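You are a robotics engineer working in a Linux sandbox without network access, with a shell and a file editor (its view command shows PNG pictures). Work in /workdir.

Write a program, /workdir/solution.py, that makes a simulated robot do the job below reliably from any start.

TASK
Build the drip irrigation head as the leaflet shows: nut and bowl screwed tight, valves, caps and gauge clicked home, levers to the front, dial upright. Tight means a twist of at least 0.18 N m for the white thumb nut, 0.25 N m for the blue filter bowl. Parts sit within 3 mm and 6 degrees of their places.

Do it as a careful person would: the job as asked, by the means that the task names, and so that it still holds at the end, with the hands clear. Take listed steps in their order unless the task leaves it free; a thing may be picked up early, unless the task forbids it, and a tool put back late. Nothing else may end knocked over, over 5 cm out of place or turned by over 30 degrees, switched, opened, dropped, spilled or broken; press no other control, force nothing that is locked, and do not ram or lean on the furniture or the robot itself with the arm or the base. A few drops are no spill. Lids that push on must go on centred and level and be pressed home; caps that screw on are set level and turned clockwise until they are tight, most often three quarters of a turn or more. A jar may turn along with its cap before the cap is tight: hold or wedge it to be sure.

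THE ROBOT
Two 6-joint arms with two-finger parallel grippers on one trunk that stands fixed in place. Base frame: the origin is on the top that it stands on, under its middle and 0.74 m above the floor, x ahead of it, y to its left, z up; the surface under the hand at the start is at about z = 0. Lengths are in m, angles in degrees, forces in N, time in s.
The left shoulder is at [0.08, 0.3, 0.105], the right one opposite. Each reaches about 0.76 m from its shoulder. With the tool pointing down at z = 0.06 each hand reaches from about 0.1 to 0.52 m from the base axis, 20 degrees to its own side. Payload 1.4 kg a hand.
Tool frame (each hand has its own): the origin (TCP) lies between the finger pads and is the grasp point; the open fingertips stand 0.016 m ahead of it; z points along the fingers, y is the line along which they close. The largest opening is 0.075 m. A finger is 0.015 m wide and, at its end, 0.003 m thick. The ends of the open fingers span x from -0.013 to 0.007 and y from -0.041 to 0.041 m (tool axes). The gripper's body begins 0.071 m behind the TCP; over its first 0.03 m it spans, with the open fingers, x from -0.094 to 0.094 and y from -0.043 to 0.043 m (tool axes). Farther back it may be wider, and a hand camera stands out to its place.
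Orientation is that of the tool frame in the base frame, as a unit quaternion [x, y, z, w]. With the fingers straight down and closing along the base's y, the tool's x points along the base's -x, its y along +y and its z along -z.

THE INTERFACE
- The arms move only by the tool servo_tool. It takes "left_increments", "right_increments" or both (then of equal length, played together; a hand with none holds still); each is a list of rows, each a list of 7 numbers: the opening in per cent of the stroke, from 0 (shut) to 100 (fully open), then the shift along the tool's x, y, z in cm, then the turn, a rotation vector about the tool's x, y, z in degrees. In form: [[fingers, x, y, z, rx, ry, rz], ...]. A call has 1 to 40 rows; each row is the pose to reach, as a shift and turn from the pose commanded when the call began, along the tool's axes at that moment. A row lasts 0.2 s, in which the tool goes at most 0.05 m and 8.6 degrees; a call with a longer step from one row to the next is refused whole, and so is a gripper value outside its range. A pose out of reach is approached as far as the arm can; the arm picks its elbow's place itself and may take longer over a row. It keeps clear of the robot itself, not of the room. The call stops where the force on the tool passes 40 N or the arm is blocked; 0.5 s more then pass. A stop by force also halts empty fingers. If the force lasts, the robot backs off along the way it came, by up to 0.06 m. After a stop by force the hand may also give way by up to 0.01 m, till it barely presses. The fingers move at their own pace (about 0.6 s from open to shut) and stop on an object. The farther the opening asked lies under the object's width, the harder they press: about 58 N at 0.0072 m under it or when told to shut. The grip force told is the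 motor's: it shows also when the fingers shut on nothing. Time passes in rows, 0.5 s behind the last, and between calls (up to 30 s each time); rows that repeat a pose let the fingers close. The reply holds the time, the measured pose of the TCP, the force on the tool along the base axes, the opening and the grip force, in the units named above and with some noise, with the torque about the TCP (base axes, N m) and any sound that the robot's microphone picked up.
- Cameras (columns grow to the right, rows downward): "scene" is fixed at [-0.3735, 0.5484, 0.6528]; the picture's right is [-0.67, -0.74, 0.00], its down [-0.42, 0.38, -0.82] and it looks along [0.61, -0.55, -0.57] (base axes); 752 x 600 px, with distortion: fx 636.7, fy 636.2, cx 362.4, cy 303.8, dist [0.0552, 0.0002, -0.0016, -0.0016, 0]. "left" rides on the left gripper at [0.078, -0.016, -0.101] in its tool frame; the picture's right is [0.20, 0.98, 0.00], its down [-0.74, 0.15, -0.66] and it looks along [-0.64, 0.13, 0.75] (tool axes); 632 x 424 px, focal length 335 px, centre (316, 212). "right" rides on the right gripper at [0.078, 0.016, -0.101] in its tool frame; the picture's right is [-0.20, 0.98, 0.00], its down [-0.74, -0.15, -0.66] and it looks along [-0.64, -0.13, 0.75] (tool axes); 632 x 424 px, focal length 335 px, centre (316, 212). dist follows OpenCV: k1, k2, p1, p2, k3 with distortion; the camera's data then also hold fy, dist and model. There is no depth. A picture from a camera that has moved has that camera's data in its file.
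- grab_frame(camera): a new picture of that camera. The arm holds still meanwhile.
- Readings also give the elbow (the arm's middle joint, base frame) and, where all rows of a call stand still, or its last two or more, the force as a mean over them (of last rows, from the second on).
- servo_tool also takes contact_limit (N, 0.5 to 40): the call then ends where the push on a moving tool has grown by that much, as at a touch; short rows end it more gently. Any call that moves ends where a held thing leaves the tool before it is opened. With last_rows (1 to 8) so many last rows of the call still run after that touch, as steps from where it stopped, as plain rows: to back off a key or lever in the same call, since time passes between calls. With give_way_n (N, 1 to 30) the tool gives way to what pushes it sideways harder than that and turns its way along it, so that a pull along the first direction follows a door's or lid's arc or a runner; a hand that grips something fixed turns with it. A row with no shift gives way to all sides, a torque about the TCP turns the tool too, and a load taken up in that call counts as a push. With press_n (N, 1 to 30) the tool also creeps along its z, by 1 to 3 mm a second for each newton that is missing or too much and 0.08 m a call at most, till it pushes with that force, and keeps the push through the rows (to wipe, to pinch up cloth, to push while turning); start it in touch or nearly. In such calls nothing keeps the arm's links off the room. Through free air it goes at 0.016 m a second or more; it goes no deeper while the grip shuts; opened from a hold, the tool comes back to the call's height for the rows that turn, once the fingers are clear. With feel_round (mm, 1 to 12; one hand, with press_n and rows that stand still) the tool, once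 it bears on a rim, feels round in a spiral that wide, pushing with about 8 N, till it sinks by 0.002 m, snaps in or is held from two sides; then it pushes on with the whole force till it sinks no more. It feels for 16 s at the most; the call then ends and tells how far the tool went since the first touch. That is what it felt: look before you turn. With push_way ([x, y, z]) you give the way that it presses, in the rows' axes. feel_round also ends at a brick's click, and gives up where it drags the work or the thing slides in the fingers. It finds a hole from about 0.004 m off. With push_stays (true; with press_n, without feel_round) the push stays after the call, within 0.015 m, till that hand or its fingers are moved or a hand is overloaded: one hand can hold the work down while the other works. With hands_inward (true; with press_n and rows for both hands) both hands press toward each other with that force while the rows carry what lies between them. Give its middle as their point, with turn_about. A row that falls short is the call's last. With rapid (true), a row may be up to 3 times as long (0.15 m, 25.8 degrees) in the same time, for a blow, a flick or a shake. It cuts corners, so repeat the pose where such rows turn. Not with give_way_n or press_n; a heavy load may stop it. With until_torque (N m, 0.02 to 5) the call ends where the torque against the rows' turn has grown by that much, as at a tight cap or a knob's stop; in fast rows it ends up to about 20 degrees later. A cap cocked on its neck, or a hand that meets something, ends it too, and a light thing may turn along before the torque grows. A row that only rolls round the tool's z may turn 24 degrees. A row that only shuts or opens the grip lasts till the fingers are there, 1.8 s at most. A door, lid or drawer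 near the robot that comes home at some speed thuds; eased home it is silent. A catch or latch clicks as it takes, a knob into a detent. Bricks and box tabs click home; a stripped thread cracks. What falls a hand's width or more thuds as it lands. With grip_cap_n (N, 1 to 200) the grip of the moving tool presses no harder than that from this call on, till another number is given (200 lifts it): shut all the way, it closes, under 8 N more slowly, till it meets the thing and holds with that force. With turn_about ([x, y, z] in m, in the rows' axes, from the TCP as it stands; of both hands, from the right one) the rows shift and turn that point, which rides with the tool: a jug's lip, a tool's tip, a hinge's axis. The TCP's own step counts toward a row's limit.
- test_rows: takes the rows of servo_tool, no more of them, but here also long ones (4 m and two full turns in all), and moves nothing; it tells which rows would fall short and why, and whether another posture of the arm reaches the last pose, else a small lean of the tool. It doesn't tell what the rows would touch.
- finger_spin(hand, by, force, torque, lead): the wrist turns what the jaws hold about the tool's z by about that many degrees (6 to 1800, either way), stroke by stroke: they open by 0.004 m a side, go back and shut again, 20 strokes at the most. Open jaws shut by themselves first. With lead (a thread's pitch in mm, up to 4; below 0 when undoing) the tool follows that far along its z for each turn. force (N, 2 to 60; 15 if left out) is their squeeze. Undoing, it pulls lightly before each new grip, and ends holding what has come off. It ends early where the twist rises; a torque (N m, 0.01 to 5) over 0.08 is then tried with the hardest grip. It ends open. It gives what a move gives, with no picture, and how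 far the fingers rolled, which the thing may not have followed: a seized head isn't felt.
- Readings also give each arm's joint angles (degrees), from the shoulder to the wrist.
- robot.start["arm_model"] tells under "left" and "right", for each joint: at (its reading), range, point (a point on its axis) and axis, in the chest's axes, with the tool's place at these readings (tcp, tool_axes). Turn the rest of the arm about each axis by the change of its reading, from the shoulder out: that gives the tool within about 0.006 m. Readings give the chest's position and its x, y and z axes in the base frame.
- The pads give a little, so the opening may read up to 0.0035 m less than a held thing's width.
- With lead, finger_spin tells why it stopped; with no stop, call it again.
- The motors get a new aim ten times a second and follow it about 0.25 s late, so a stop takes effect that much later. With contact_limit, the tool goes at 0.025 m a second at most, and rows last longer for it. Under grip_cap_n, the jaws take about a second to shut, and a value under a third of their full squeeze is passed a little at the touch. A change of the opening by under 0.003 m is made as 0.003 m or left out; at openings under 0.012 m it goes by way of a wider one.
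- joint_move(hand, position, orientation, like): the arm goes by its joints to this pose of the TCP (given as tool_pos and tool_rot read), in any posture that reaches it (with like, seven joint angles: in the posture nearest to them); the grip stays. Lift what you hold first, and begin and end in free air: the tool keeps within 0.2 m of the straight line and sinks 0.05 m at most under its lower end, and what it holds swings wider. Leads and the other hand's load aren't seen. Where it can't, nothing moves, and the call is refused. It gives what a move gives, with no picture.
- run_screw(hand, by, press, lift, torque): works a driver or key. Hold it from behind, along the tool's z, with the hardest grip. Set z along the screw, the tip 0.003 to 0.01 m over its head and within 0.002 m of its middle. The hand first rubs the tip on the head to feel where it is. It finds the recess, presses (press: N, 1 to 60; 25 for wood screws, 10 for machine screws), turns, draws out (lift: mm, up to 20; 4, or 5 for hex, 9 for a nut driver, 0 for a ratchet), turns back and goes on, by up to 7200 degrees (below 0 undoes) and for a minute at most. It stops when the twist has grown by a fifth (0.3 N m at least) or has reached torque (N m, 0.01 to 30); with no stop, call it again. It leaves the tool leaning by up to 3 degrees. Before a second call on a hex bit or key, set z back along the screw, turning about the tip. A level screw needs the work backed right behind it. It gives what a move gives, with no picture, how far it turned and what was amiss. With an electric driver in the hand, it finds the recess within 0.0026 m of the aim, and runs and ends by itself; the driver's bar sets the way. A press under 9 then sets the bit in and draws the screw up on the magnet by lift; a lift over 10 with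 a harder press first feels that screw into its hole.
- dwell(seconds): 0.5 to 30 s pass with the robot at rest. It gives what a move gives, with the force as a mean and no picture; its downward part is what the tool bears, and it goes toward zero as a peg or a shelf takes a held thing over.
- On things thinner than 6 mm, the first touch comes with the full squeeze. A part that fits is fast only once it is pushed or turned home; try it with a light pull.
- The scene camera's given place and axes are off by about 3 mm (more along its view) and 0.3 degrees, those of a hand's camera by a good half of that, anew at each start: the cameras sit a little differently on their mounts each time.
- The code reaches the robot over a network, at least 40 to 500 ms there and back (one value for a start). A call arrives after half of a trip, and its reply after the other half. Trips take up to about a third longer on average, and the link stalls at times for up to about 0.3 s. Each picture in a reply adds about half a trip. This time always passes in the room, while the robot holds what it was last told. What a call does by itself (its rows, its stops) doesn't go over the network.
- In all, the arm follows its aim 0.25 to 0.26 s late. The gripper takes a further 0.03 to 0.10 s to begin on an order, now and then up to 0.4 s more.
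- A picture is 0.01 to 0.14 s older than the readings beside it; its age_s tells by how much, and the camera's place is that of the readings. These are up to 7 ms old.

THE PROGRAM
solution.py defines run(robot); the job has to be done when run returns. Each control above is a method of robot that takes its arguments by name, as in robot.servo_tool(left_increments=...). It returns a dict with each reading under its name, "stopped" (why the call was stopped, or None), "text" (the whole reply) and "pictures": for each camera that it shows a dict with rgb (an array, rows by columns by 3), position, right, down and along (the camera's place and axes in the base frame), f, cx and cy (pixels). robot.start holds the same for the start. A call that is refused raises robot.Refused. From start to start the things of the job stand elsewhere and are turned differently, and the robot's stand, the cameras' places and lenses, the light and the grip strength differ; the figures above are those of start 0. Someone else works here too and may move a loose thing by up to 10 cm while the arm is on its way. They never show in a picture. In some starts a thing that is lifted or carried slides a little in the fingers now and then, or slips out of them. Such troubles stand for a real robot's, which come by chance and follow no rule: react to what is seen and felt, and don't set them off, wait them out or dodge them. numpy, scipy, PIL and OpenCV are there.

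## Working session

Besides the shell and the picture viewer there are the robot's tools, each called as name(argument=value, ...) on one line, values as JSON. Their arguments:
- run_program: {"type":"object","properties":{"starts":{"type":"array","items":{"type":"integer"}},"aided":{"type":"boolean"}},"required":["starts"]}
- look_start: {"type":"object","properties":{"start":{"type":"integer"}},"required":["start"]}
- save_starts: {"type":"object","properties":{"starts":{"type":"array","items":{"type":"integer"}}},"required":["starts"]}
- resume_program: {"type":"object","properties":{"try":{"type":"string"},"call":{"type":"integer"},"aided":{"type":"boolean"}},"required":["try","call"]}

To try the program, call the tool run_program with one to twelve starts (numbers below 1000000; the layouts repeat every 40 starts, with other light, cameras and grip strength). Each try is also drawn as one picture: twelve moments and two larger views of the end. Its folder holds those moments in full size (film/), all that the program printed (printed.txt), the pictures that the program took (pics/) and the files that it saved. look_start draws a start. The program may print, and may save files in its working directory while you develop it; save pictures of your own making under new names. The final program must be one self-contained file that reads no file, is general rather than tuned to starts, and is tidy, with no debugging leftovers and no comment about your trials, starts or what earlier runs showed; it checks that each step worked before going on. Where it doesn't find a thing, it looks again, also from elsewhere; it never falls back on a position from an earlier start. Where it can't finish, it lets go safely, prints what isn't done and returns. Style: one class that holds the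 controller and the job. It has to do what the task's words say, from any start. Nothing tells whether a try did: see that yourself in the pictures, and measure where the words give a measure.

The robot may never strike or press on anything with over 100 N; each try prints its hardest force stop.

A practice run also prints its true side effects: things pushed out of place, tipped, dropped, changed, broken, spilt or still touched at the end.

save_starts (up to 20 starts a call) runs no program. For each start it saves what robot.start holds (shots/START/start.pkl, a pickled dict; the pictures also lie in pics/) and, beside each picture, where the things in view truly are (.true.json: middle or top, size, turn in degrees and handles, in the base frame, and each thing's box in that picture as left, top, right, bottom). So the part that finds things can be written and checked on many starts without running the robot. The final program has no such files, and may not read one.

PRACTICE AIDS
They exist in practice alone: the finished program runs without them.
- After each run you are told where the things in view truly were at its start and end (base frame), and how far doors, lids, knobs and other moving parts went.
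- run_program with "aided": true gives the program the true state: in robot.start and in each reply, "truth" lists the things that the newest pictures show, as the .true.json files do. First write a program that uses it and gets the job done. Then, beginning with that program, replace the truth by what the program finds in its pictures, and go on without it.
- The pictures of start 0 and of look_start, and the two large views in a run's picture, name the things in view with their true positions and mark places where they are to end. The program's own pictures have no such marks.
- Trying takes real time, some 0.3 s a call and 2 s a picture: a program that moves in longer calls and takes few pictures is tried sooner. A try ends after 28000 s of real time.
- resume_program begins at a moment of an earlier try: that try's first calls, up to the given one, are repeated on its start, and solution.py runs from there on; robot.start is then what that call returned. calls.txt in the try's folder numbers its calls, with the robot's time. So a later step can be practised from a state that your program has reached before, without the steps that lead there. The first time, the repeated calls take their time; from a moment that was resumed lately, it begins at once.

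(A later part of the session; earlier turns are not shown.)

```bash
cd /workdir && wc -l src/*.py dev/*.py && ls runs | tail -5 && nproc && free -g
```

```text
   102 src/00_head.py
   169 src/10_models.py
   278 src/20_vision.py
    73 src/25_find.py
   231 src/26_parts.py
   223 src/30_arm.py
   525 src/40_job.py
   139 src/50_plan.py
   344 src/60_do.py
    14 dev/an1.py
    40 dev/an2.py
    56 dev/ba.py
    89 dev/ba2.py
    40 dev/base0.py
    20 dev/build.py
    16 dev/calls.py
    16 dev/crop.py
    24 dev/data.py
    38 dev/det.py
    16 dev/detpic.py
    59 dev/e10.py
     7 dev/e11.py
    24 dev/e12.py
     9 dev/e13.py
    24 dev/e2.py
    23 dev/e3.py
    28 dev/e4.py
    21 dev/e5.py
    22 dev/e6.py
    30 dev/e7.py
    26 dev/e8.py
   104 dev/e9.py
    75 dev/geo.py
    28 dev/lib.py
    24 dev/logger.py
    26 dev/ov.py
    44 dev/plan_test.py
    13 dev/show.py
    22 dev/t.py
    20 dev/util.py
    77 dev/x_common.py
    13 dev/x_dev.py
     3 dev/x_starts.py
  3175 total
022_start4
023_start28
024_start28
024_start38
025_start13
2
               total        used        free      shared  buff/cache   available
Mem:               3           0           3           0           0           3
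Swap:              0           0           0
```

```bash
cd /workdir && cat src/00_head.py src/10_models.py
```

```text
"""Builds the drip irrigation head of the leaflet with a two-armed robot."""
from types import SimpleNamespace

import cv2
import numpy as np
from scipy.spatial import ConvexHull
from scipy.spatial.transform import Rotation

MM = 0.001
DEG = np.pi / 180
X, Y, Z = np.eye(3)


# ---------------------------------------------------------------- poses

def turn(vector):
    """Rotation matrix of a rotation vector."""
    return cv2.Rodrigues(np.asarray(vector, float))[0]


def about(axis, angle):
    """Rotation matrices about the axis of that number."""
    result = np.zeros(np.shape(angle) + (3, 3))
    i, j = (axis + 1) % 3, (axis + 2) % 3
    result[..., axis, axis] = 1
    result[..., i, i] = result[..., j, j] = np.cos(angle)
    result[..., j, i] = np.sin(angle)
    result[..., i, j] = -result[..., j, i]
    return result


def turn_vector(matrix):
    return Rotation.from_matrix(matrix.reshape(-1, 3, 3)).as_rotvec().reshape(matrix.shape[:-1])


def pose(position=(0, 0, 0), axes=np.eye(3)):
    result = np.zeros(np.broadcast_shapes(np.shape(position)[:-1], np.shape(axes)[:-2]) + (4, 4))
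    result[..., :3, :3], result[..., :3, 3], result[..., 3, 3] = axes, position, 1
    return result


def inverse(p):
    back = np.swapaxes(p[..., :3, :3], -1, -2)
    return pose(-(back @ p[..., :3, 3:])[..., 0], back)


def apply(p, points):
    if p.ndim == 2:
        return np.asarray(points) @ p[:3, :3].T + p[:3, 3]
    return np.asarray(points) @ np.swapaxes(p[..., :3, :3], -1, -2) + p[..., None, :3, 3]


def shifted(p, shift):
    return pose(p[..., :3, 3] + shift, p[..., :3, :3])


def nudged(p, twist):
    """The pose shifted by twist[:3] and turned about its origin by twist[3:] (base axes)."""
    return pose(p[:3, 3] + twist[:3], turn(twist[3:]) @ p[:3, :3])


def twist_between(start, end):
    turned = turn_vector(end[..., :3, :3] @ np.swapaxes(start[..., :3, :3], -1, -2))
    return np.concatenate([end[..., :3, 3] - start[..., :3, 3], turned], -1)


def motion(pivot, twist):
    """The change of frame that a twist about the pivot makes."""
    return nudged(pose(pivot), twist) @ pose(-np.asarray(pivot))


def length(v):
    return np.linalg.norm(v, axis=-1)


def unit(v):
    v = np.asarray(v, float)
    return v / (length(v)[..., None] + 1e-12)


def angle_between(a, b):
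    return np.arctan2(length(np.cross(a, b)), (np.asarray(a) * b).sum(-1))


def wrap(angle, period=2 * np.pi):
    return (angle + period / 2) % period - period / 2


def heading(angle):
    return about(2, angle)[..., 0]


def spread(*sigmas):
    return np.diag(np.square(np.concatenate([np.atleast_1d(s) for s in sigmas]).astype(float)))


def spread_at(covariance, frame, point):
    """A twist's covariance, given about a frame's origin in its axes, as it is about the point in base axes."""
    change = np.kron(np.eye(2), frame[:3, :3])
    change[:3, 3:] = np.cross(frame[:3, :3], point - frame[:3, 3], axis=0)
    return change @ covariance @ change.T


# ---------------------------------------------------------------- shapes (in mm)

COLOURS = {"bench": (185, 172, 140), "orange": (225, 128, 48), "rubber": (165, 62, 45), "wood": (180, 132, 80),
           "grey": (82, 82, 85), "black": (45, 44, 44), "white": (215, 210, 200), "steel": (150, 150, 155),
           "red": (185, 50, 45), "blue": (48, 88, 175), "yellow": (205, 165, 45), "green": (42, 122, 55),
           "bowl": (75, 120, 175), "brass": (170, 135, 60)}
SOLID = np.dtype([("centre", float, 3), ("axes", float, (3, 3)), ("half", float, 3), ("round", bool),
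                  ("bore", float), ("colour", float, 3), ("shiny", bool), ("traced", bool)])


def rod(span, radius, colour, at=(0, 0), bore=0.0, axis=2, traced=True):
    """A cylinder along an axis; at holds its place along the two axes that follow."""
    axes = np.roll(np.eye(3), (axis + 1) % 3, 0)
    centre = axes @ [at[0], at[1], np.mean(span)] * MM
    half = np.array([radius, radius, (span[1] - span[0]) / 2]) * MM
    return np.array([(centre, axes, half, True, bore * MM, COLOURS[colour], colour == "steel", traced)], SOLID)


def block(xs, ys, zs, colour, traced=True):
    spans = np.array([xs, ys, zs], float) * MM
    half = np.abs(spans[:, 1] - spans[:, 0]) / 2
    return np.array([(spans.mean(1), np.eye(3), half, False, 0, COLOURS[colour], colour == "steel", traced)], SOLID)


def joined(*shapes):
    return np.concatenate(shapes) if shapes else np.zeros(0, SOLID)


def placed(shape, p):
    result = shape.copy()
    result["centre"] = apply(p, shape["centre"])
    result["axes"] = p[:3, :3] @ shape["axes"]
    return result



def beam(start, end, radius, colour="black"):
    """A cylinder between two points that are given in metres."""
    way = unit(end - start)
    across = unit(np.cross(way, [0.6, 0.48, 0.64]))
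    shape = rod((0, length(end - start) / MM), radius, colour, traced=False)
    return placed(shape, pose(start, np.c_[across, np.cross(way, across), way]))


def distance_to(solids, points, limit=0.09):
    """Distance from each point to the nearest solid, told exactly up to the limit."""
    result = np.full(len(points), limit)
    if not len(points):
        return result
    extent = np.einsum("nij,nj->ni", np.abs(solids["axes"]), solids["half"]) + limit
    low, high = solids["centre"] - extent, solids["centre"] + extent
    x, y, z = np.ascontiguousarray(points.T)
    for k in np.nonzero(((low < points.max(0)) & (high > points.min(0))).all(1))[0]:
        near = np.nonzero((z < high[k, 2]) & (x > low[k, 0]) & (x < high[k, 0]) & (y > low[k, 1]) & (y < high[k, 1]))[0]
        local = np.abs((points[near] - solids["centre"][k]) @ solids["axes"][k])
        if solids["round"][k]:
            local[:, 0], local[:, 1] = np.hypot(local[:, 0], local[:, 1]), 0
        beyond = local - solids["half"][k]
        result[near] = np.minimum(result[near], length(np.maximum(beyond, 0)) + np.minimum(beyond.max(1), 0))
    return result


# The manifold's middle is the origin of the fixtures, and the middle of its foot that of a part.
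FILTER_Y, GAUGE_Y = 135, 50
SOCKET_Y = {"red": -20, "blue": -72, "yellow": -124, "green": -176}
RACK_HOLES = np.array([[130, y, 8] for y in (-45, -125, -190, -255, -320)]) * MM
RING_STAND = np.array([-20, 290, 12]) * MM
BENCH_TOP = np.array([[-360, -585], [500, 585]]) * MM
FIXTURES = joined(
    block((-44.2, 44.2), (-219.5, 219.5), (0, 7.1), "steel"),
    rod((-196.8, 190.7), 14, "grey", (24, 0), axis=1),
    rod((190.7, 215.1), 16.2, "blue", (24, 0), axis=1),
    rod((-212.9, -196.8), 16.1, "grey", (24, 0), axis=1),
    rod((7.1, 48.4), 31.9, "grey", (0, FILTER_Y)),
    rod((48.4, 70), 24.4, "grey", (0, FILTER_Y)),
    rod((70, 124.5), 7.7, "black", (0, FILTER_Y)),
    rod((124.5, 137.3), 3.8, "black", (0, FILTER_Y)),
    rod((30, 56.6), 12, "grey", (0, GAUGE_Y), 6.5),
    *[rod((30, 41.4), 12, "grey", (0, y)) for y in SOCKET_Y.values()],
    *[rod((41.4, 57), 12.3, colour, (0, y), 6.5) for colour, y in SOCKET_Y.items()],
    *[block((13.2 * side, 23 * side), (y - 5, y + 5), (7.1, 28.8), "black") for side in (-1, 1) for y in (87, -46, -150)],
    block((114, 146), (-340.3, -19.7), (0, 21.3), "wood"),
    block((118.6, 141.4), (-19.7, 1.2), (0, 2.8), "steel"),
    block((118.6, 141.4), (-361.2, -340.3), (0, 2.8), "steel"),
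    rod((0, 10.6), 27, "wood", (-20, 290)),
    rod((10.6, 15.9), 21.2, "wood", (-20, 290)),
    block((-31.4, -8.6), (242.5, 337.5), (0, 2.8), "steel"))


def lowest_point(shape):
    """Height of the shape's lowest point."""
    slope = np.abs(shape["axes"][:, 2]) * shape["half"]
    reach = np.where(shape["round"], length(slope[:, :2]) + slope[:, 2], slope.sum(1))
    return (shape["centre"][:, 2] - reach).min()


def part_kind(name, colour, shape, height, width, grip, free, rests, turns=0, squeeze=200, rolls=(0,), racked=False):
    """A kind of part, known by its colour.

    It is gripped across its width at the height grip, and the fingertips may go where its height lies within
    free. It rests on the bench at the tilts given and looks the same in so many turns about its axis (0 for any).
    """
    resting = []
    for tilt in rests:
        for roll in rolls if tilt % 180 else (0,):
            p = pose(axes=about(1, tilt * DEG) @ about(2, roll * DEG)) @ pose([0, 0, -height / 2 * MM])
            resting.append(shifted(p, -lowest_point(placed(shape, p)) * Z))
    return SimpleNamespace(name=name, colour=colour, shape=shape, height=height * MM, width=width * MM, grip=grip * MM,
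                           free=np.array(free) * MM, rests=resting, turns=turns, squeeze=squeeze, racked=racked,
                           lever=len(rolls) > 1, middle=np.array([0, 0, height / 2]) * MM)


def valve_kind(colour):
    shape = joined(rod((0, 14.2), 6.1, "black"), rod((14.2, 39.4), 11.1, "black"), rod((39.4, 54.9), 11.2, colour),
                   rod((54.9, 66.3), 5.6, "black"), rod((-17.1, -5), 7.5, colour, (0, 26.3), axis=0),
                   block((-26.1, -17.1), (-2.1, 2.1), (16.3, 37.8), colour))
    return part_kind(colour + " valve", colour, shape, 68, 23, 47, (39, 90), (90, 0), turns=1,
                     rolls=(-100, 0, 100), racked=True)


RING = part_kind("ring", "rubber", rod((0, 5.5), 29.4, "rubber", bore=24.9), 6, 4.5, 4, (-3, 6), (0,))
PACK = part_kind("pack", "orange", rod((0, 13.2), 20.8, "orange", bore=8.4), 14, 42, 8, (0, 14), (0, 90), squeeze=20)
NUT = part_kind("nut", "white", rod((0, 14), 18, "white", bore=3.9), 15, 36, 8, (0, 15), (0, 90), squeeze=35)
CAP = part_kind("cap", "white", joined(rod((0, 11), 11.4, "white", bore=6.5), rod((11, 16.5), 11.4, "white")),
                18, 23, 9, (0, 18), (0, 90, 180))
BOWL = part_kind("bowl", "bowl", joined(rod((0, 22.3), 29.2, "black", bore=25), rod((22.3, 94.6), 28.2, "bowl"),
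                                        rod((94.6, 97.1), 28.2, "black"), rod((97.1, 109.4), 6.7, "black")),
                 111, 57, 66, (0, 111), (0, 90.7))
GAUGE = part_kind("gauge", "black", joined(rod((0, 13.2), 6.2, "brass"), rod((13.2, 27.2), 9, "brass"),
                                           rod((27.2, 43.4), 23.6, "black"), rod((43.4, 43.8), 21.7, "white")),
                  44, 48, 35, (14, 44), (0, 57, 90, 180), turns=1, racked=True)
HEAD = part_kind("head", "black", joined(rod((0, 13), 12.6, "black", bore=6.5), rod((13, 20.8), 12.6, "black"),
                                         *[rod((20.8, 31), 1.7, "black", (x, y)) for x in (-5.5, 5.5) for y in (-5.5, 5.5)]),
                 32, 26, 11, (0, 32), (0, 90, 180), turns=4)
VALVES = {colour: valve_kind(colour) for colour in SOCKET_Y}
KINDS = (BOWL, *VALVES.values(), RING, PACK, GAUGE, HEAD, NUT, CAP)

MAST = joined(rod((0, 50), 52, "steel", traced=False), rod((50, 100), 40, "black", traced=False),
              beam(np.array([0, 0, 0.07]), np.array([-0.3, 0, 0.75]), 30))
ARM_FOOT = joined(rod((0, 150), 46, "black", (8, 0), traced=False), block((-42, 42), (-104, 104), (0, 8), "black", False))
FOOT_GUARD = block((-45, 45), (-110, 110), (0, 60), "black", False)
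HAND = joined(block((-95, 10), (-70, 70), (-100, -55), "black", False), block((-45, 10), (-55, 55), (-55, 18), "black", False),
              rod((-170, -100), 42, "black", (-44, 0), traced=False), block((10, 102), (-38, 38), (-126, -84), "black", False))

LEAFLET_LEAN = pose(axes=about(1, 28 * DEG))
LEAFLET = joined(placed(block((-3, 12), (-213, 213), (0, 302), "white", False), LEAFLET_LEAN),
                 block((120, 195), (-213, 213), (0, 215), "white", False),
                 block((5, 195), (-213, 213), (0, 10), "white", False))
LEAFLET_PRINT = (" .+...++.........+...       ",
                 " ...  ...... ..  ....       ",
                 ".     ..    ...    ++     ..",
                 "                            ",
                 "          +                 ",
                 " ##++.    +                 ",
                 "   ..+. .+#..  .+..    +.   ",
                 "      ....++++   .. .  .. . ",
                 ".    .++  .+.... ....     # ",
                 " ..                         ",
                 " ..      .     + .+.  . ... ",
                 " +.      ...  .#+... +#++.. ",
                 " ..+++. .#+..    ..+   ..+. ",
                 "     ..  ...+.......        ",
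                 "    #         .. .          ",
                 "   .#  .      ............. ",
                 "   ##++++++   +####+####### ",
                 "  .########   +############ ",
                 "     ..+###+  ............  ",
                 "... ........................")
```

```bash
cd /workdir && cat src/20_vision.py src/25_find.py
```

```text
# ---------------------------------------------------------------- pictures and models in them

def make_view(picture):
    """A picture freed of lens distortion, with its pinhole camera."""
    rgb = np.ascontiguousarray(picture["rgb"]).astype(np.uint8)
    f, cx, cy = picture["f"], picture["cx"], picture["cy"]
    if picture.get("dist") is not None:
        lens = np.array([[f, 0, cx], [0, picture.get("fy", f), cy], [0, 0, 1.0]])
        ideal = np.array([[f, 0, cx], [0, f, cy], [0, 0, 1.0]])
        maps = cv2.initUndistortRectifyMap(lens, np.array(picture["dist"], float), None, ideal,
                                           rgb.shape[1::-1], cv2.CV_32FC1)
        rgb = cv2.remap(rgb, *maps, cv2.INTER_CUBIC, borderMode=cv2.BORDER_REPLICATE)
    axes = np.array([picture["right"], picture["down"], picture["along"]], float).T
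    axes = Rotation.from_matrix(axes).as_matrix()
    return SimpleNamespace(image=cv2.GaussianBlur(rgb.astype(np.float32), (0, 0), 0.6), f=f,
                           centre=np.array([cx, cy]), size=np.array(rgb.shape[1::-1]),
                           pose=pose(picture["position"], axes), screens=[], steps={})


def project(view, points):
    local = (np.asarray(points) - view.pose[:3, 3]) @ view.pose[:3, :3]
    return view.f * local[..., :2] / np.maximum(local[..., 2:], 1e-3) + view.centre


def rays(view, pixels):
    flat = (np.asarray(pixels) - view.centre) / view.f
    return unit(np.concatenate([flat, np.ones_like(flat[..., :1])], -1)) @ view.pose[:3, :3].T


def on_plane(view, pixels, height):
    way = rays(view, pixels)
    eye = view.pose[:3, 3]
    return eye + way * ((height - eye[2]) / np.minimum(way[..., 2:], -1e-3))


def inside(view, pixels, margin=3):
    return ((pixels >= margin) & (pixels < view.size - 1 - margin)).all(-1)


def sample(image, pixels):
    grid = pixels.reshape(len(pixels), -1, 2).astype(np.float32)
    values = cv2.remap(image, grid[..., 0], grid[..., 1], cv2.INTER_LINEAR, borderMode=cv2.BORDER_REPLICATE)
    return values.reshape(pixels.shape[:-1] + image.shape[2:])


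def cast(solids, eye, ways):
    """Distance, number of the solid (-1 for the bench) and colour that each ray meets first."""
    depth = np.where(ways[:, 2] < 0, (-0.0005 - eye[2]) / np.minimum(ways[:, 2], -1e-6), 9.0)
    which = np.full(len(ways), -1)
    colour = np.tile(np.array(COLOURS["bench"], float), (len(ways), 1))
    to = solids["centre"] - eye
    along = ways @ to.T
    ray, solid = np.nonzero((to * to).sum(1) - along ** 2 < (solids["half"] ** 2).sum(1))
    if not len(ray):
        return depth, which, colour
    axes, half = solids["axes"][solid], solids["half"][solid]
    start = np.einsum("ni,nij->nj", -to, solids["axes"])[solid]
    way = np.einsum("ni,nij->nj", ways[ray], axes) + 1e-12
    entries = (-np.sign(way) * half - start) / way
    leave = ((np.sign(way) * half - start) / way).min(1)
    face = entries.argmax(1)
    enter = entries.max(1)
    normal = -np.sign(way) * np.eye(3)[face]
    a = (way[:, :2] ** 2).sum(1)
    nearest = -(start[:, :2] * way[:, :2]).sum(1) / a
    miss = ((start[:, :2] + nearest[:, None] * way[:, :2]) ** 2).sum(1)
    is_round = solids["round"][solid]
    chord = np.sqrt(np.maximum(half[:, 0] ** 2 - miss, 0) / a)
    wall = is_round & (nearest - chord >= enter)
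    enter = np.where(wall, nearest - chord, enter)
    leave = np.where(is_round, np.minimum(leave, nearest + chord), leave)
    chord = np.sqrt(np.maximum(solids["bore"][solid] ** 2 - miss, 0) / a)
    in_bore = np.abs(enter - nearest) < chord
    enter = np.where(in_bore, nearest + chord, enter)
    radial = unit((start + enter[:, None] * way) * [1, 1, 0])
    normal = np.where(in_bore[:, None], -radial, np.where(wall[:, None], radial, normal))
    shade = (0.76 + 0.24 * (axes[:, 2] * normal).sum(1)) * np.where(in_bore, 0.45, 1)
    hits = np.nonzero((enter < leave) & (enter > 0) & (enter < depth[ray]))[0]
    hits = hits[np.argsort(-enter[hits])]
    depth[ray[hits]], which[ray[hits]] = enter[hits], solid[hits]
    colour[ray[hits]] = solids["colour"][solid[hits]] * shade[hits, None]
    return depth, which, colour


def screen_depth(view, ways):
    """Distance to the robot's own parts along each ray."""
    depth = np.full(len(ways), np.inf)
    for planes in view.screens:
        slope = ways @ planes[:, :3].T + 1e-12
        reach = -(planes[:, :3] @ view.pose[:3, 3] + planes[:, 3]) / slope
        enter = np.where(slope < 0, reach, 0).max(1)
        hit = enter < np.where(slope > 0, reach, np.inf).min(1)
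        depth[hit] = np.minimum(depth[hit], enter[hit])
    return depth


def outline_points(solid, eye, step):
    """Points and tangents, in the solid's own frame, along all that may show as an edge."""
    half = solid["half"]
    points, tangents = [], []

    def line(middle, axis):
        count = max(1, int(round(2 * half[axis] / step)))
        points.append(middle + np.outer((2 * np.arange(count) + 1) / count - 1, np.eye(3)[axis] * half[axis]))
        tangents.append(np.tile(np.eye(3)[axis], (count, 1)))

    if not solid["round"]:
        for axis in range(3):
            for signs in ((0, 1, 1), (0, 1, -1), (0, -1, 1), (0, -1, -1)):
                middle = np.roll(signs, axis) * half
                if ((eye - middle) * middle > 0).any():
                    line(middle, axis)
        return np.vstack(points), np.vstack(tangents)
    for radius in (half[0], solid["bore"]):
        if radius > 0:
            angles = np.linspace(0, 2 * np.pi, max(6, int(2 * np.pi * radius / step)), endpoint=False)
            c, s = np.cos(angles), np.sin(angles)
            for end in (-1, 1):
                points.append(np.c_[radius * c, radius * s, np.full(len(c), end * half[2])])
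                tangents.append(np.c_[-s, c, 0 * c])
    distance = np.hypot(*eye[:2])
    if distance > half[0]:
        for side in (-1, 1):
            line(half[0] * heading(np.arctan2(eye[1], eye[0]) + side * np.arccos(half[0] / distance)), 2)
    return np.vstack(points), np.vstack(tangents)


def colour_code(log_rgb):
    """Brightness and two hue parts, weighted by how far each can be trusted."""
    return log_rgb @ np.array([[0.33, 1.3, 0.65], [0.34, -1.3, 0.65], [0.33, 0, -1.3]], np.float32)


def expected_edges(view, solids, others=None, spacing=4.0):
    """The edges of the solids that the view should show, each with its change of colour."""
    eye = view.pose[:3, 3]
    scene = solids if others is None else np.concatenate([solids, others])
    to = solids["centre"] - eye
    distance, radius = np.linalg.norm(to, axis=1), np.linalg.norm(solids["half"], axis=1)
    cone = np.arctan(np.linalg.norm(view.size) / 2 / view.f) + np.arcsin(np.minimum(radius / distance, 1))
    seen = np.nonzero(solids["traced"] & (to @ view.pose[:3, 2] > distance * np.cos(cone)))[0]
    points, tangents, owners = [np.zeros((0, 3))], [np.zeros((0, 3))], [np.zeros(0, int)]
    for number in seen:
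        solid = solids[number]
        step = spacing * distance[number] / view.f * (2.5 if radius[number] > 0.1 else 1)
        p, t = outline_points(solid, -to[number] @ solid["axes"], step)
        points.append(p @ solid["axes"].T + solid["centre"])
        tangents.append(t @ solid["axes"].T)
        owners.append(np.full(len(p), number))
    points, tangents, owners = np.vstack(points), np.vstack(tangents), np.concatenate(owners)
    pixels = project(view, points)
    keep = inside(view, pixels) & ((points - eye) @ view.pose[:3, 2] > 0.03) & (points[:, 2] > -0.02)
    points, tangents, owners, pixels = points[keep], tangents[keep], owners[keep], pixels[keep]
    run = project(view, points + tangents * 1e-4) - pixels
    normals = unit(run[:, ::-1] * [1, -1])
    ways = rays(view, np.vstack([pixels - 0.8 * normals, pixels + 0.8 * normals]))
    lift = max(0.0, -(points[:, 2].min() if len(points) else 0.0))
    scene = scene.copy()
    scene["centre"][:, 2] += lift
    depth, which, colour = (v.reshape((2, len(points)) + v.shape[1:]) for v in cast(scene, eye + lift * Z, ways))
    range_ = np.linalg.norm(points - eye, axis=1)
    tolerance = 0.003 + np.sqrt(2 * scene["half"][owners, :2].min(1) * range_ / view.f)
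    own = (which == owners) & (np.abs(depth - range_) < tolerance)
    change = colour_code(np.log(colour[1] + 12) - np.log(colour[0] + 12))
    change[((which >= 0) & scene["shiny"][which]).any(0) & (colour.min(2) > 70).all(0), 0] = 0
    hidden = screen_depth(view, ways).reshape(2, -1) < depth
    keep = own.any(0) & (depth > range_ - tolerance).all(0) & ~hidden.any(0)
    keep &= np.linalg.norm(change, axis=1) > 0.1
    keep &= np.linalg.norm(run, axis=1) > 0.2 * 1e-4 * view.f / range_
    return SimpleNamespace(points=points[keep], normals=normals[keep], change=change[keep], owners=owners[keep])


def agreement(step, change):
    """How well the seen steps of colour bear out the expected ones: near 1 for a clear match."""
    size = np.linalg.norm(change, axis=-1)
    along = (step * change).sum(-1) / size
    across = np.sqrt(np.maximum((step * step).sum(-1) - along ** 2, 0))
    return (along - 0.5 * across) / (0.45 * size + 0.03)


def trace_edges(view, edges, pixels, reach):
    """Offset along each normal to the best matching edge in the picture, and its strength."""
    offsets = np.arange(-reach - 2, reach + 2.01, 0.5)
    line = pixels[:, None] + offsets[:, None] * edges.normals[:, None]
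    side = (edges.normals[:, ::-1] * [1, -1])[:, None]
    profile = sum(sample(view.image, line + k * side) for k in (-1.2, 0, 1.2)) / 3
    before, after, offsets = profile[:, :-4], profile[:, 4:], offsets[2:-2]
    score = agreement(colour_code(np.log(after + 12) - np.log(before + 12)), edges.change[:, None])
    peak = (score[:, 1:-1] >= score[:, :-2]) & (score[:, 1:-1] > score[:, 2:])
    merit = np.tanh(np.maximum(score[:, 1:-1], 0)) * np.exp(-0.5 * (offsets[1:-1] / reach) ** 2) * peak
    best = merit.argmax(1) + 1
    rows = np.arange(len(best))
    strength = np.where(peak[rows, best - 1], np.clip(score[rows, best], 0, 1), 0)
    slope = ((after - before) * (after - before)[rows, best][:, None]).sum(-1)
    for _ in range(3):
        best = np.clip(best + (slope[rows, best + 1] > slope[rows, best]) * 1
                       - (slope[rows, best - 1] > slope[rows, best]) * 1, 1, len(offsets) - 2)
    left, middle, right = (slope[rows, best + k] for k in (-1, 0, 1))
    fraction = np.clip(0.5 * (left - right) / np.minimum(left - 2 * middle + right, -1e-6), -1, 1)
    return offsets[best] + 0.5 * fraction, strength


def edge_slopes(view, points, normals, pivot):
    """Pixels that each edge moves along its normal for a twist about the pivot."""
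    local = (points - view.pose[:3, 3]) @ view.pose[:3, :3]
    by_local = view.f / local[:, 2:] * np.c_[normals, -(normals * local[:, :2]).sum(1) / local[:, 2]]
    by_point = by_local @ view.pose[:3, :3].T
    return np.c_[by_point, np.cross(points - pivot, by_point)]


def edge_scores(view, edges, place, coarse):
    """How well some of the edges match the picture at each of the places that place(points) gives."""
    if coarse not in view.steps:
        code = colour_code(np.log(cv2.GaussianBlur(view.image, (0, 0), 0.7 * coarse) + 12))
        gain = (1.1 + 1.1 * coarse) / 8
        view.steps[coarse] = [gain * cv2.Sobel(code, cv2.CV_32F, *d) for d in ((1, 0), (0, 1))]
    chosen = slice(None, None, 1 + len(edges.points) // 260)
    grid = place(edges.points[chosen])
    normals = edges.normals[chosen].astype(np.float32)
    step = sum(sample(image, grid) * normals[:, None, k, None] for k, image in enumerate(view.steps[coarse]))
    return np.clip(agreement(step, edges.change[chosen, None].astype(np.float32)), -0.2, 1).mean(0)


def lattice(*spans):
    return np.stack(np.meshgrid(*spans, indexing="ij"), -1).reshape(-1, len(spans))


def best_shift(view, edges, reach):
    """The shift in the picture, by reach pixels at most, with which the edges match best."""
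    stride = 1 if reach <= 8 else 2 if reach <= 40 else 3
    span = np.arange(-(reach // stride), reach // stride + 1) * stride
    shifts = lattice(span, span)
    scores = edge_scores(view, edges, lambda points: project(view, points)[:, None] + shifts, stride)
    return shifts[(scores - 0.06 * (shifts ** 2).sum(1) / reach ** 2).argmax()]


def fit_model(view, shape, guess, covariance, others=None, search=0, reaches=(6, 4, 2.5, 2)):
    """The pose near the guess at which the shape's edges match the picture.

    The covariance tells how far the guess may be off, as a twist about its origin. With search,
    the best shift within so many pixels is taken first.
    """
    stiffness = np.linalg.inv(covariance)
    found = SimpleNamespace(pose=guess, score=0.0, count=0, information=np.zeros((6, 6)), surprise=0.0)
    for round_, reach in enumerate(((None,) if search else ()) + tuple(reaches)):
        edges = expected_edges(view, placed(shape, found.pose), others, 4.0 if reach else 3.0)
        if len(edges.points) < 8:
            found.score, found.count = 0.0, len(edges.points)
            return found
        pixels = project(view, edges.points)
        if reach is None:
            offset = edges.normals @ best_shift(view, edges, int(search))
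            strength, scale = np.ones(len(offset)), 1e3
        else:
            offset, strength = trace_edges(view, edges, pixels, reach)
            scale = 0.35 + 0.2 * reach
        targets = pixels + offset[:, None] * edges.normals
        local = apply(inverse(found.pose), edges.points)
        noise = (0.6 if reach and reach < 3 else 1.2 if reach else 4.0) * max(1.0, np.sqrt(len(local) / 150))
        for iteration in range(5):
            points = apply(found.pose, local)
            miss = ((targets - project(view, points)) * edges.normals).sum(1)
            width = scale * (3.0, 2.0, 1.4, 1.0, 1.0)[iteration]
            weight = strength * (strength > 0.15) / (1 + (miss / width) ** 2) ** 2 / noise ** 2
            slopes = edge_slopes(view, points, edges.normals, found.pose[:3, 3])
            found.information = slopes.T @ (slopes * weight[:, None])
            drift = twist_between(guess, found.pose)
            found.pose = nudged(found.pose, np.linalg.solve(found.information + stiffness,
                                                            slopes.T @ (weight * miss) - stiffness @ drift))
        merit = np.minimum(np.linalg.norm(edges.change, axis=1), 0.6)
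        match = np.minimum(strength / 0.6, 1) * np.exp(-0.5 * (miss / 0.9) ** 2)
        found.score, found.count = float(match @ merit / merit.sum()), len(local)
        found.edges, found.match, found.miss = edges, match, miss
    found.drift = drift = twist_between(guess, found.pose)
    found.surprise = float(np.sqrt(drift @ stiffness @ drift))
    found.covariance = np.linalg.inv(found.information + stiffness)
    return found



# ---------------------------------------------------------------- finding things

def search_bench(view, shape, seeds, span, others, covariance):
    """The best fit of a shape that stands on the bench within span of one of the seed poses."""
    trials = []
    for seed in seeds:
        edges = expected_edges(view, placed(shape, seed))
        if len(edges.points) < 60:
            continue
        step = 2.5 * length(seed[:3, 3] - view.pose[:3, 3]) / view.f
        shifts = lattice(np.arange(-span[0], span[0], step), np.arange(-span[1], span[1], step), [0])
        scores = edge_scores(view, edges, lambda points: project(view, points[:, None] + shifts), 2)
        trials.append((scores.max() * min(1, len(edges.points) / 200), shifted(seed, shifts[scores.argmax()])))
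    trials.sort(key=lambda trial: -trial[0])
    fits = [fit_model(view, shape, guess, covariance, others) for _, guess in trials[:3]]
    return max(fits, key=lambda fit: fit.score * min(1, fit.count / 200), default=None)


def pixel_grid(view, stride):
    return lattice(np.arange(0.0, view.size[1], stride), np.arange(0.0, view.size[0], stride))[:, ::-1]


def hidden_by(view, solids, stride=6):
    """A mask of the picture: where the solids or the robot's own hand show."""
    pixels = pixel_grid(view, stride)
    ways = rays(view, pixels)
    covered = (cast(solids, view.pose[:3, 3], ways)[1] >= 0) | np.isfinite(screen_depth(view, ways))
    small = covered.reshape(-(-view.size[::-1] // stride)).astype(np.float32)
    scale = np.array([[stride, 0, 0], [0, stride, 0]], float)
    return cv2.warpAffine(small, scale, tuple(view.size), borderMode=cv2.BORDER_REPLICATE) > 0.2


def in_sight(view, points, solids):
    """Which of the points show in the picture, hidden neither by the solids nor by the hand."""
    ways, distance = unit(points - view.pose[:3, 3]), length(points - view.pose[:3, 3])
    nearest = np.minimum(cast(solids, view.pose[:3, 3], ways)[0], screen_depth(view, ways))
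    return inside(view, project(view, points), 8) & (ways @ view.pose[:3, 2] > 0) & (nearest > distance - 0.005)


def match_leaflet(views, places):
    """How like the leaflet's print the pictures are, for each place (x, y, yaw) of its lower edge."""
    ink = np.array([[" .+#".index(mark) for mark in line] for line in LEAFLET_PRINT], float).ravel()
    cells = lattice([0], 0.2925 - 0.015 * np.arange(20), 0.2025 - 0.015 * np.arange(28))[:, [0, 2, 1]]
    points = apply(pose(places * [1, 1, 0], about(2, places[:, 2])) @ LEAFLET_LEAN, cells)
    total = np.zeros(len(places))
    for view, dark, free in views:
        pixels = project(view, points)
        weight = sample(free, pixels) * inside(view, pixels)
        count = weight.sum(1, keepdims=True) + 1e-6
        a, b = (v - (v * weight).sum(1, keepdims=True) / count for v in (sample(dark, pixels), ink))
        likeness = (weight * a * b).sum(1) / np.sqrt(((weight * a * a).sum(1) + 1) * ((weight * b * b).sum(1) + 1))
        total += likeness * np.abs(likeness) * count[:, 0] / len(ink)
    return total


def find_leaflet(views, masks, bench):
    """The pose of the middle of the leaflet's lower edge, and how sure that is."""
    prepared = []
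    for view, mask in zip(views, masks):
        blur = 0.006 * view.f / length(apply(bench, [0.3, 0, 0.1]) - view.pose[:3, 3])
        dark = -np.log(cv2.GaussianBlur(view.image.mean(2), (0, 0), blur) + 12)
        prepared.append((view, dark, (~mask).astype(np.float32)))
    places = lattice(np.arange(0.14, 0.42, 0.02), np.arange(-0.45, 0.45, 0.02), np.arange(-24, 25, 8) * DEG)
    places += bench[:3, 3] * [1, 1, 0]
    scores = match_leaflet(prepared, places)
    for size in (1, 0.4):
        steps = lattice(*[np.linspace(-size, size, 5)] * 3) * [0.014, 0.014, 5 * DEG]
        places = (places[np.argsort(-scores)[:6], None] + steps).reshape(-1, 3)
        scores = match_leaflet(prepared, places)
    x, y, yaw = places[scores.argmax()]
    return pose([x, y, 0], about(2, yaw)), scores.max()
```

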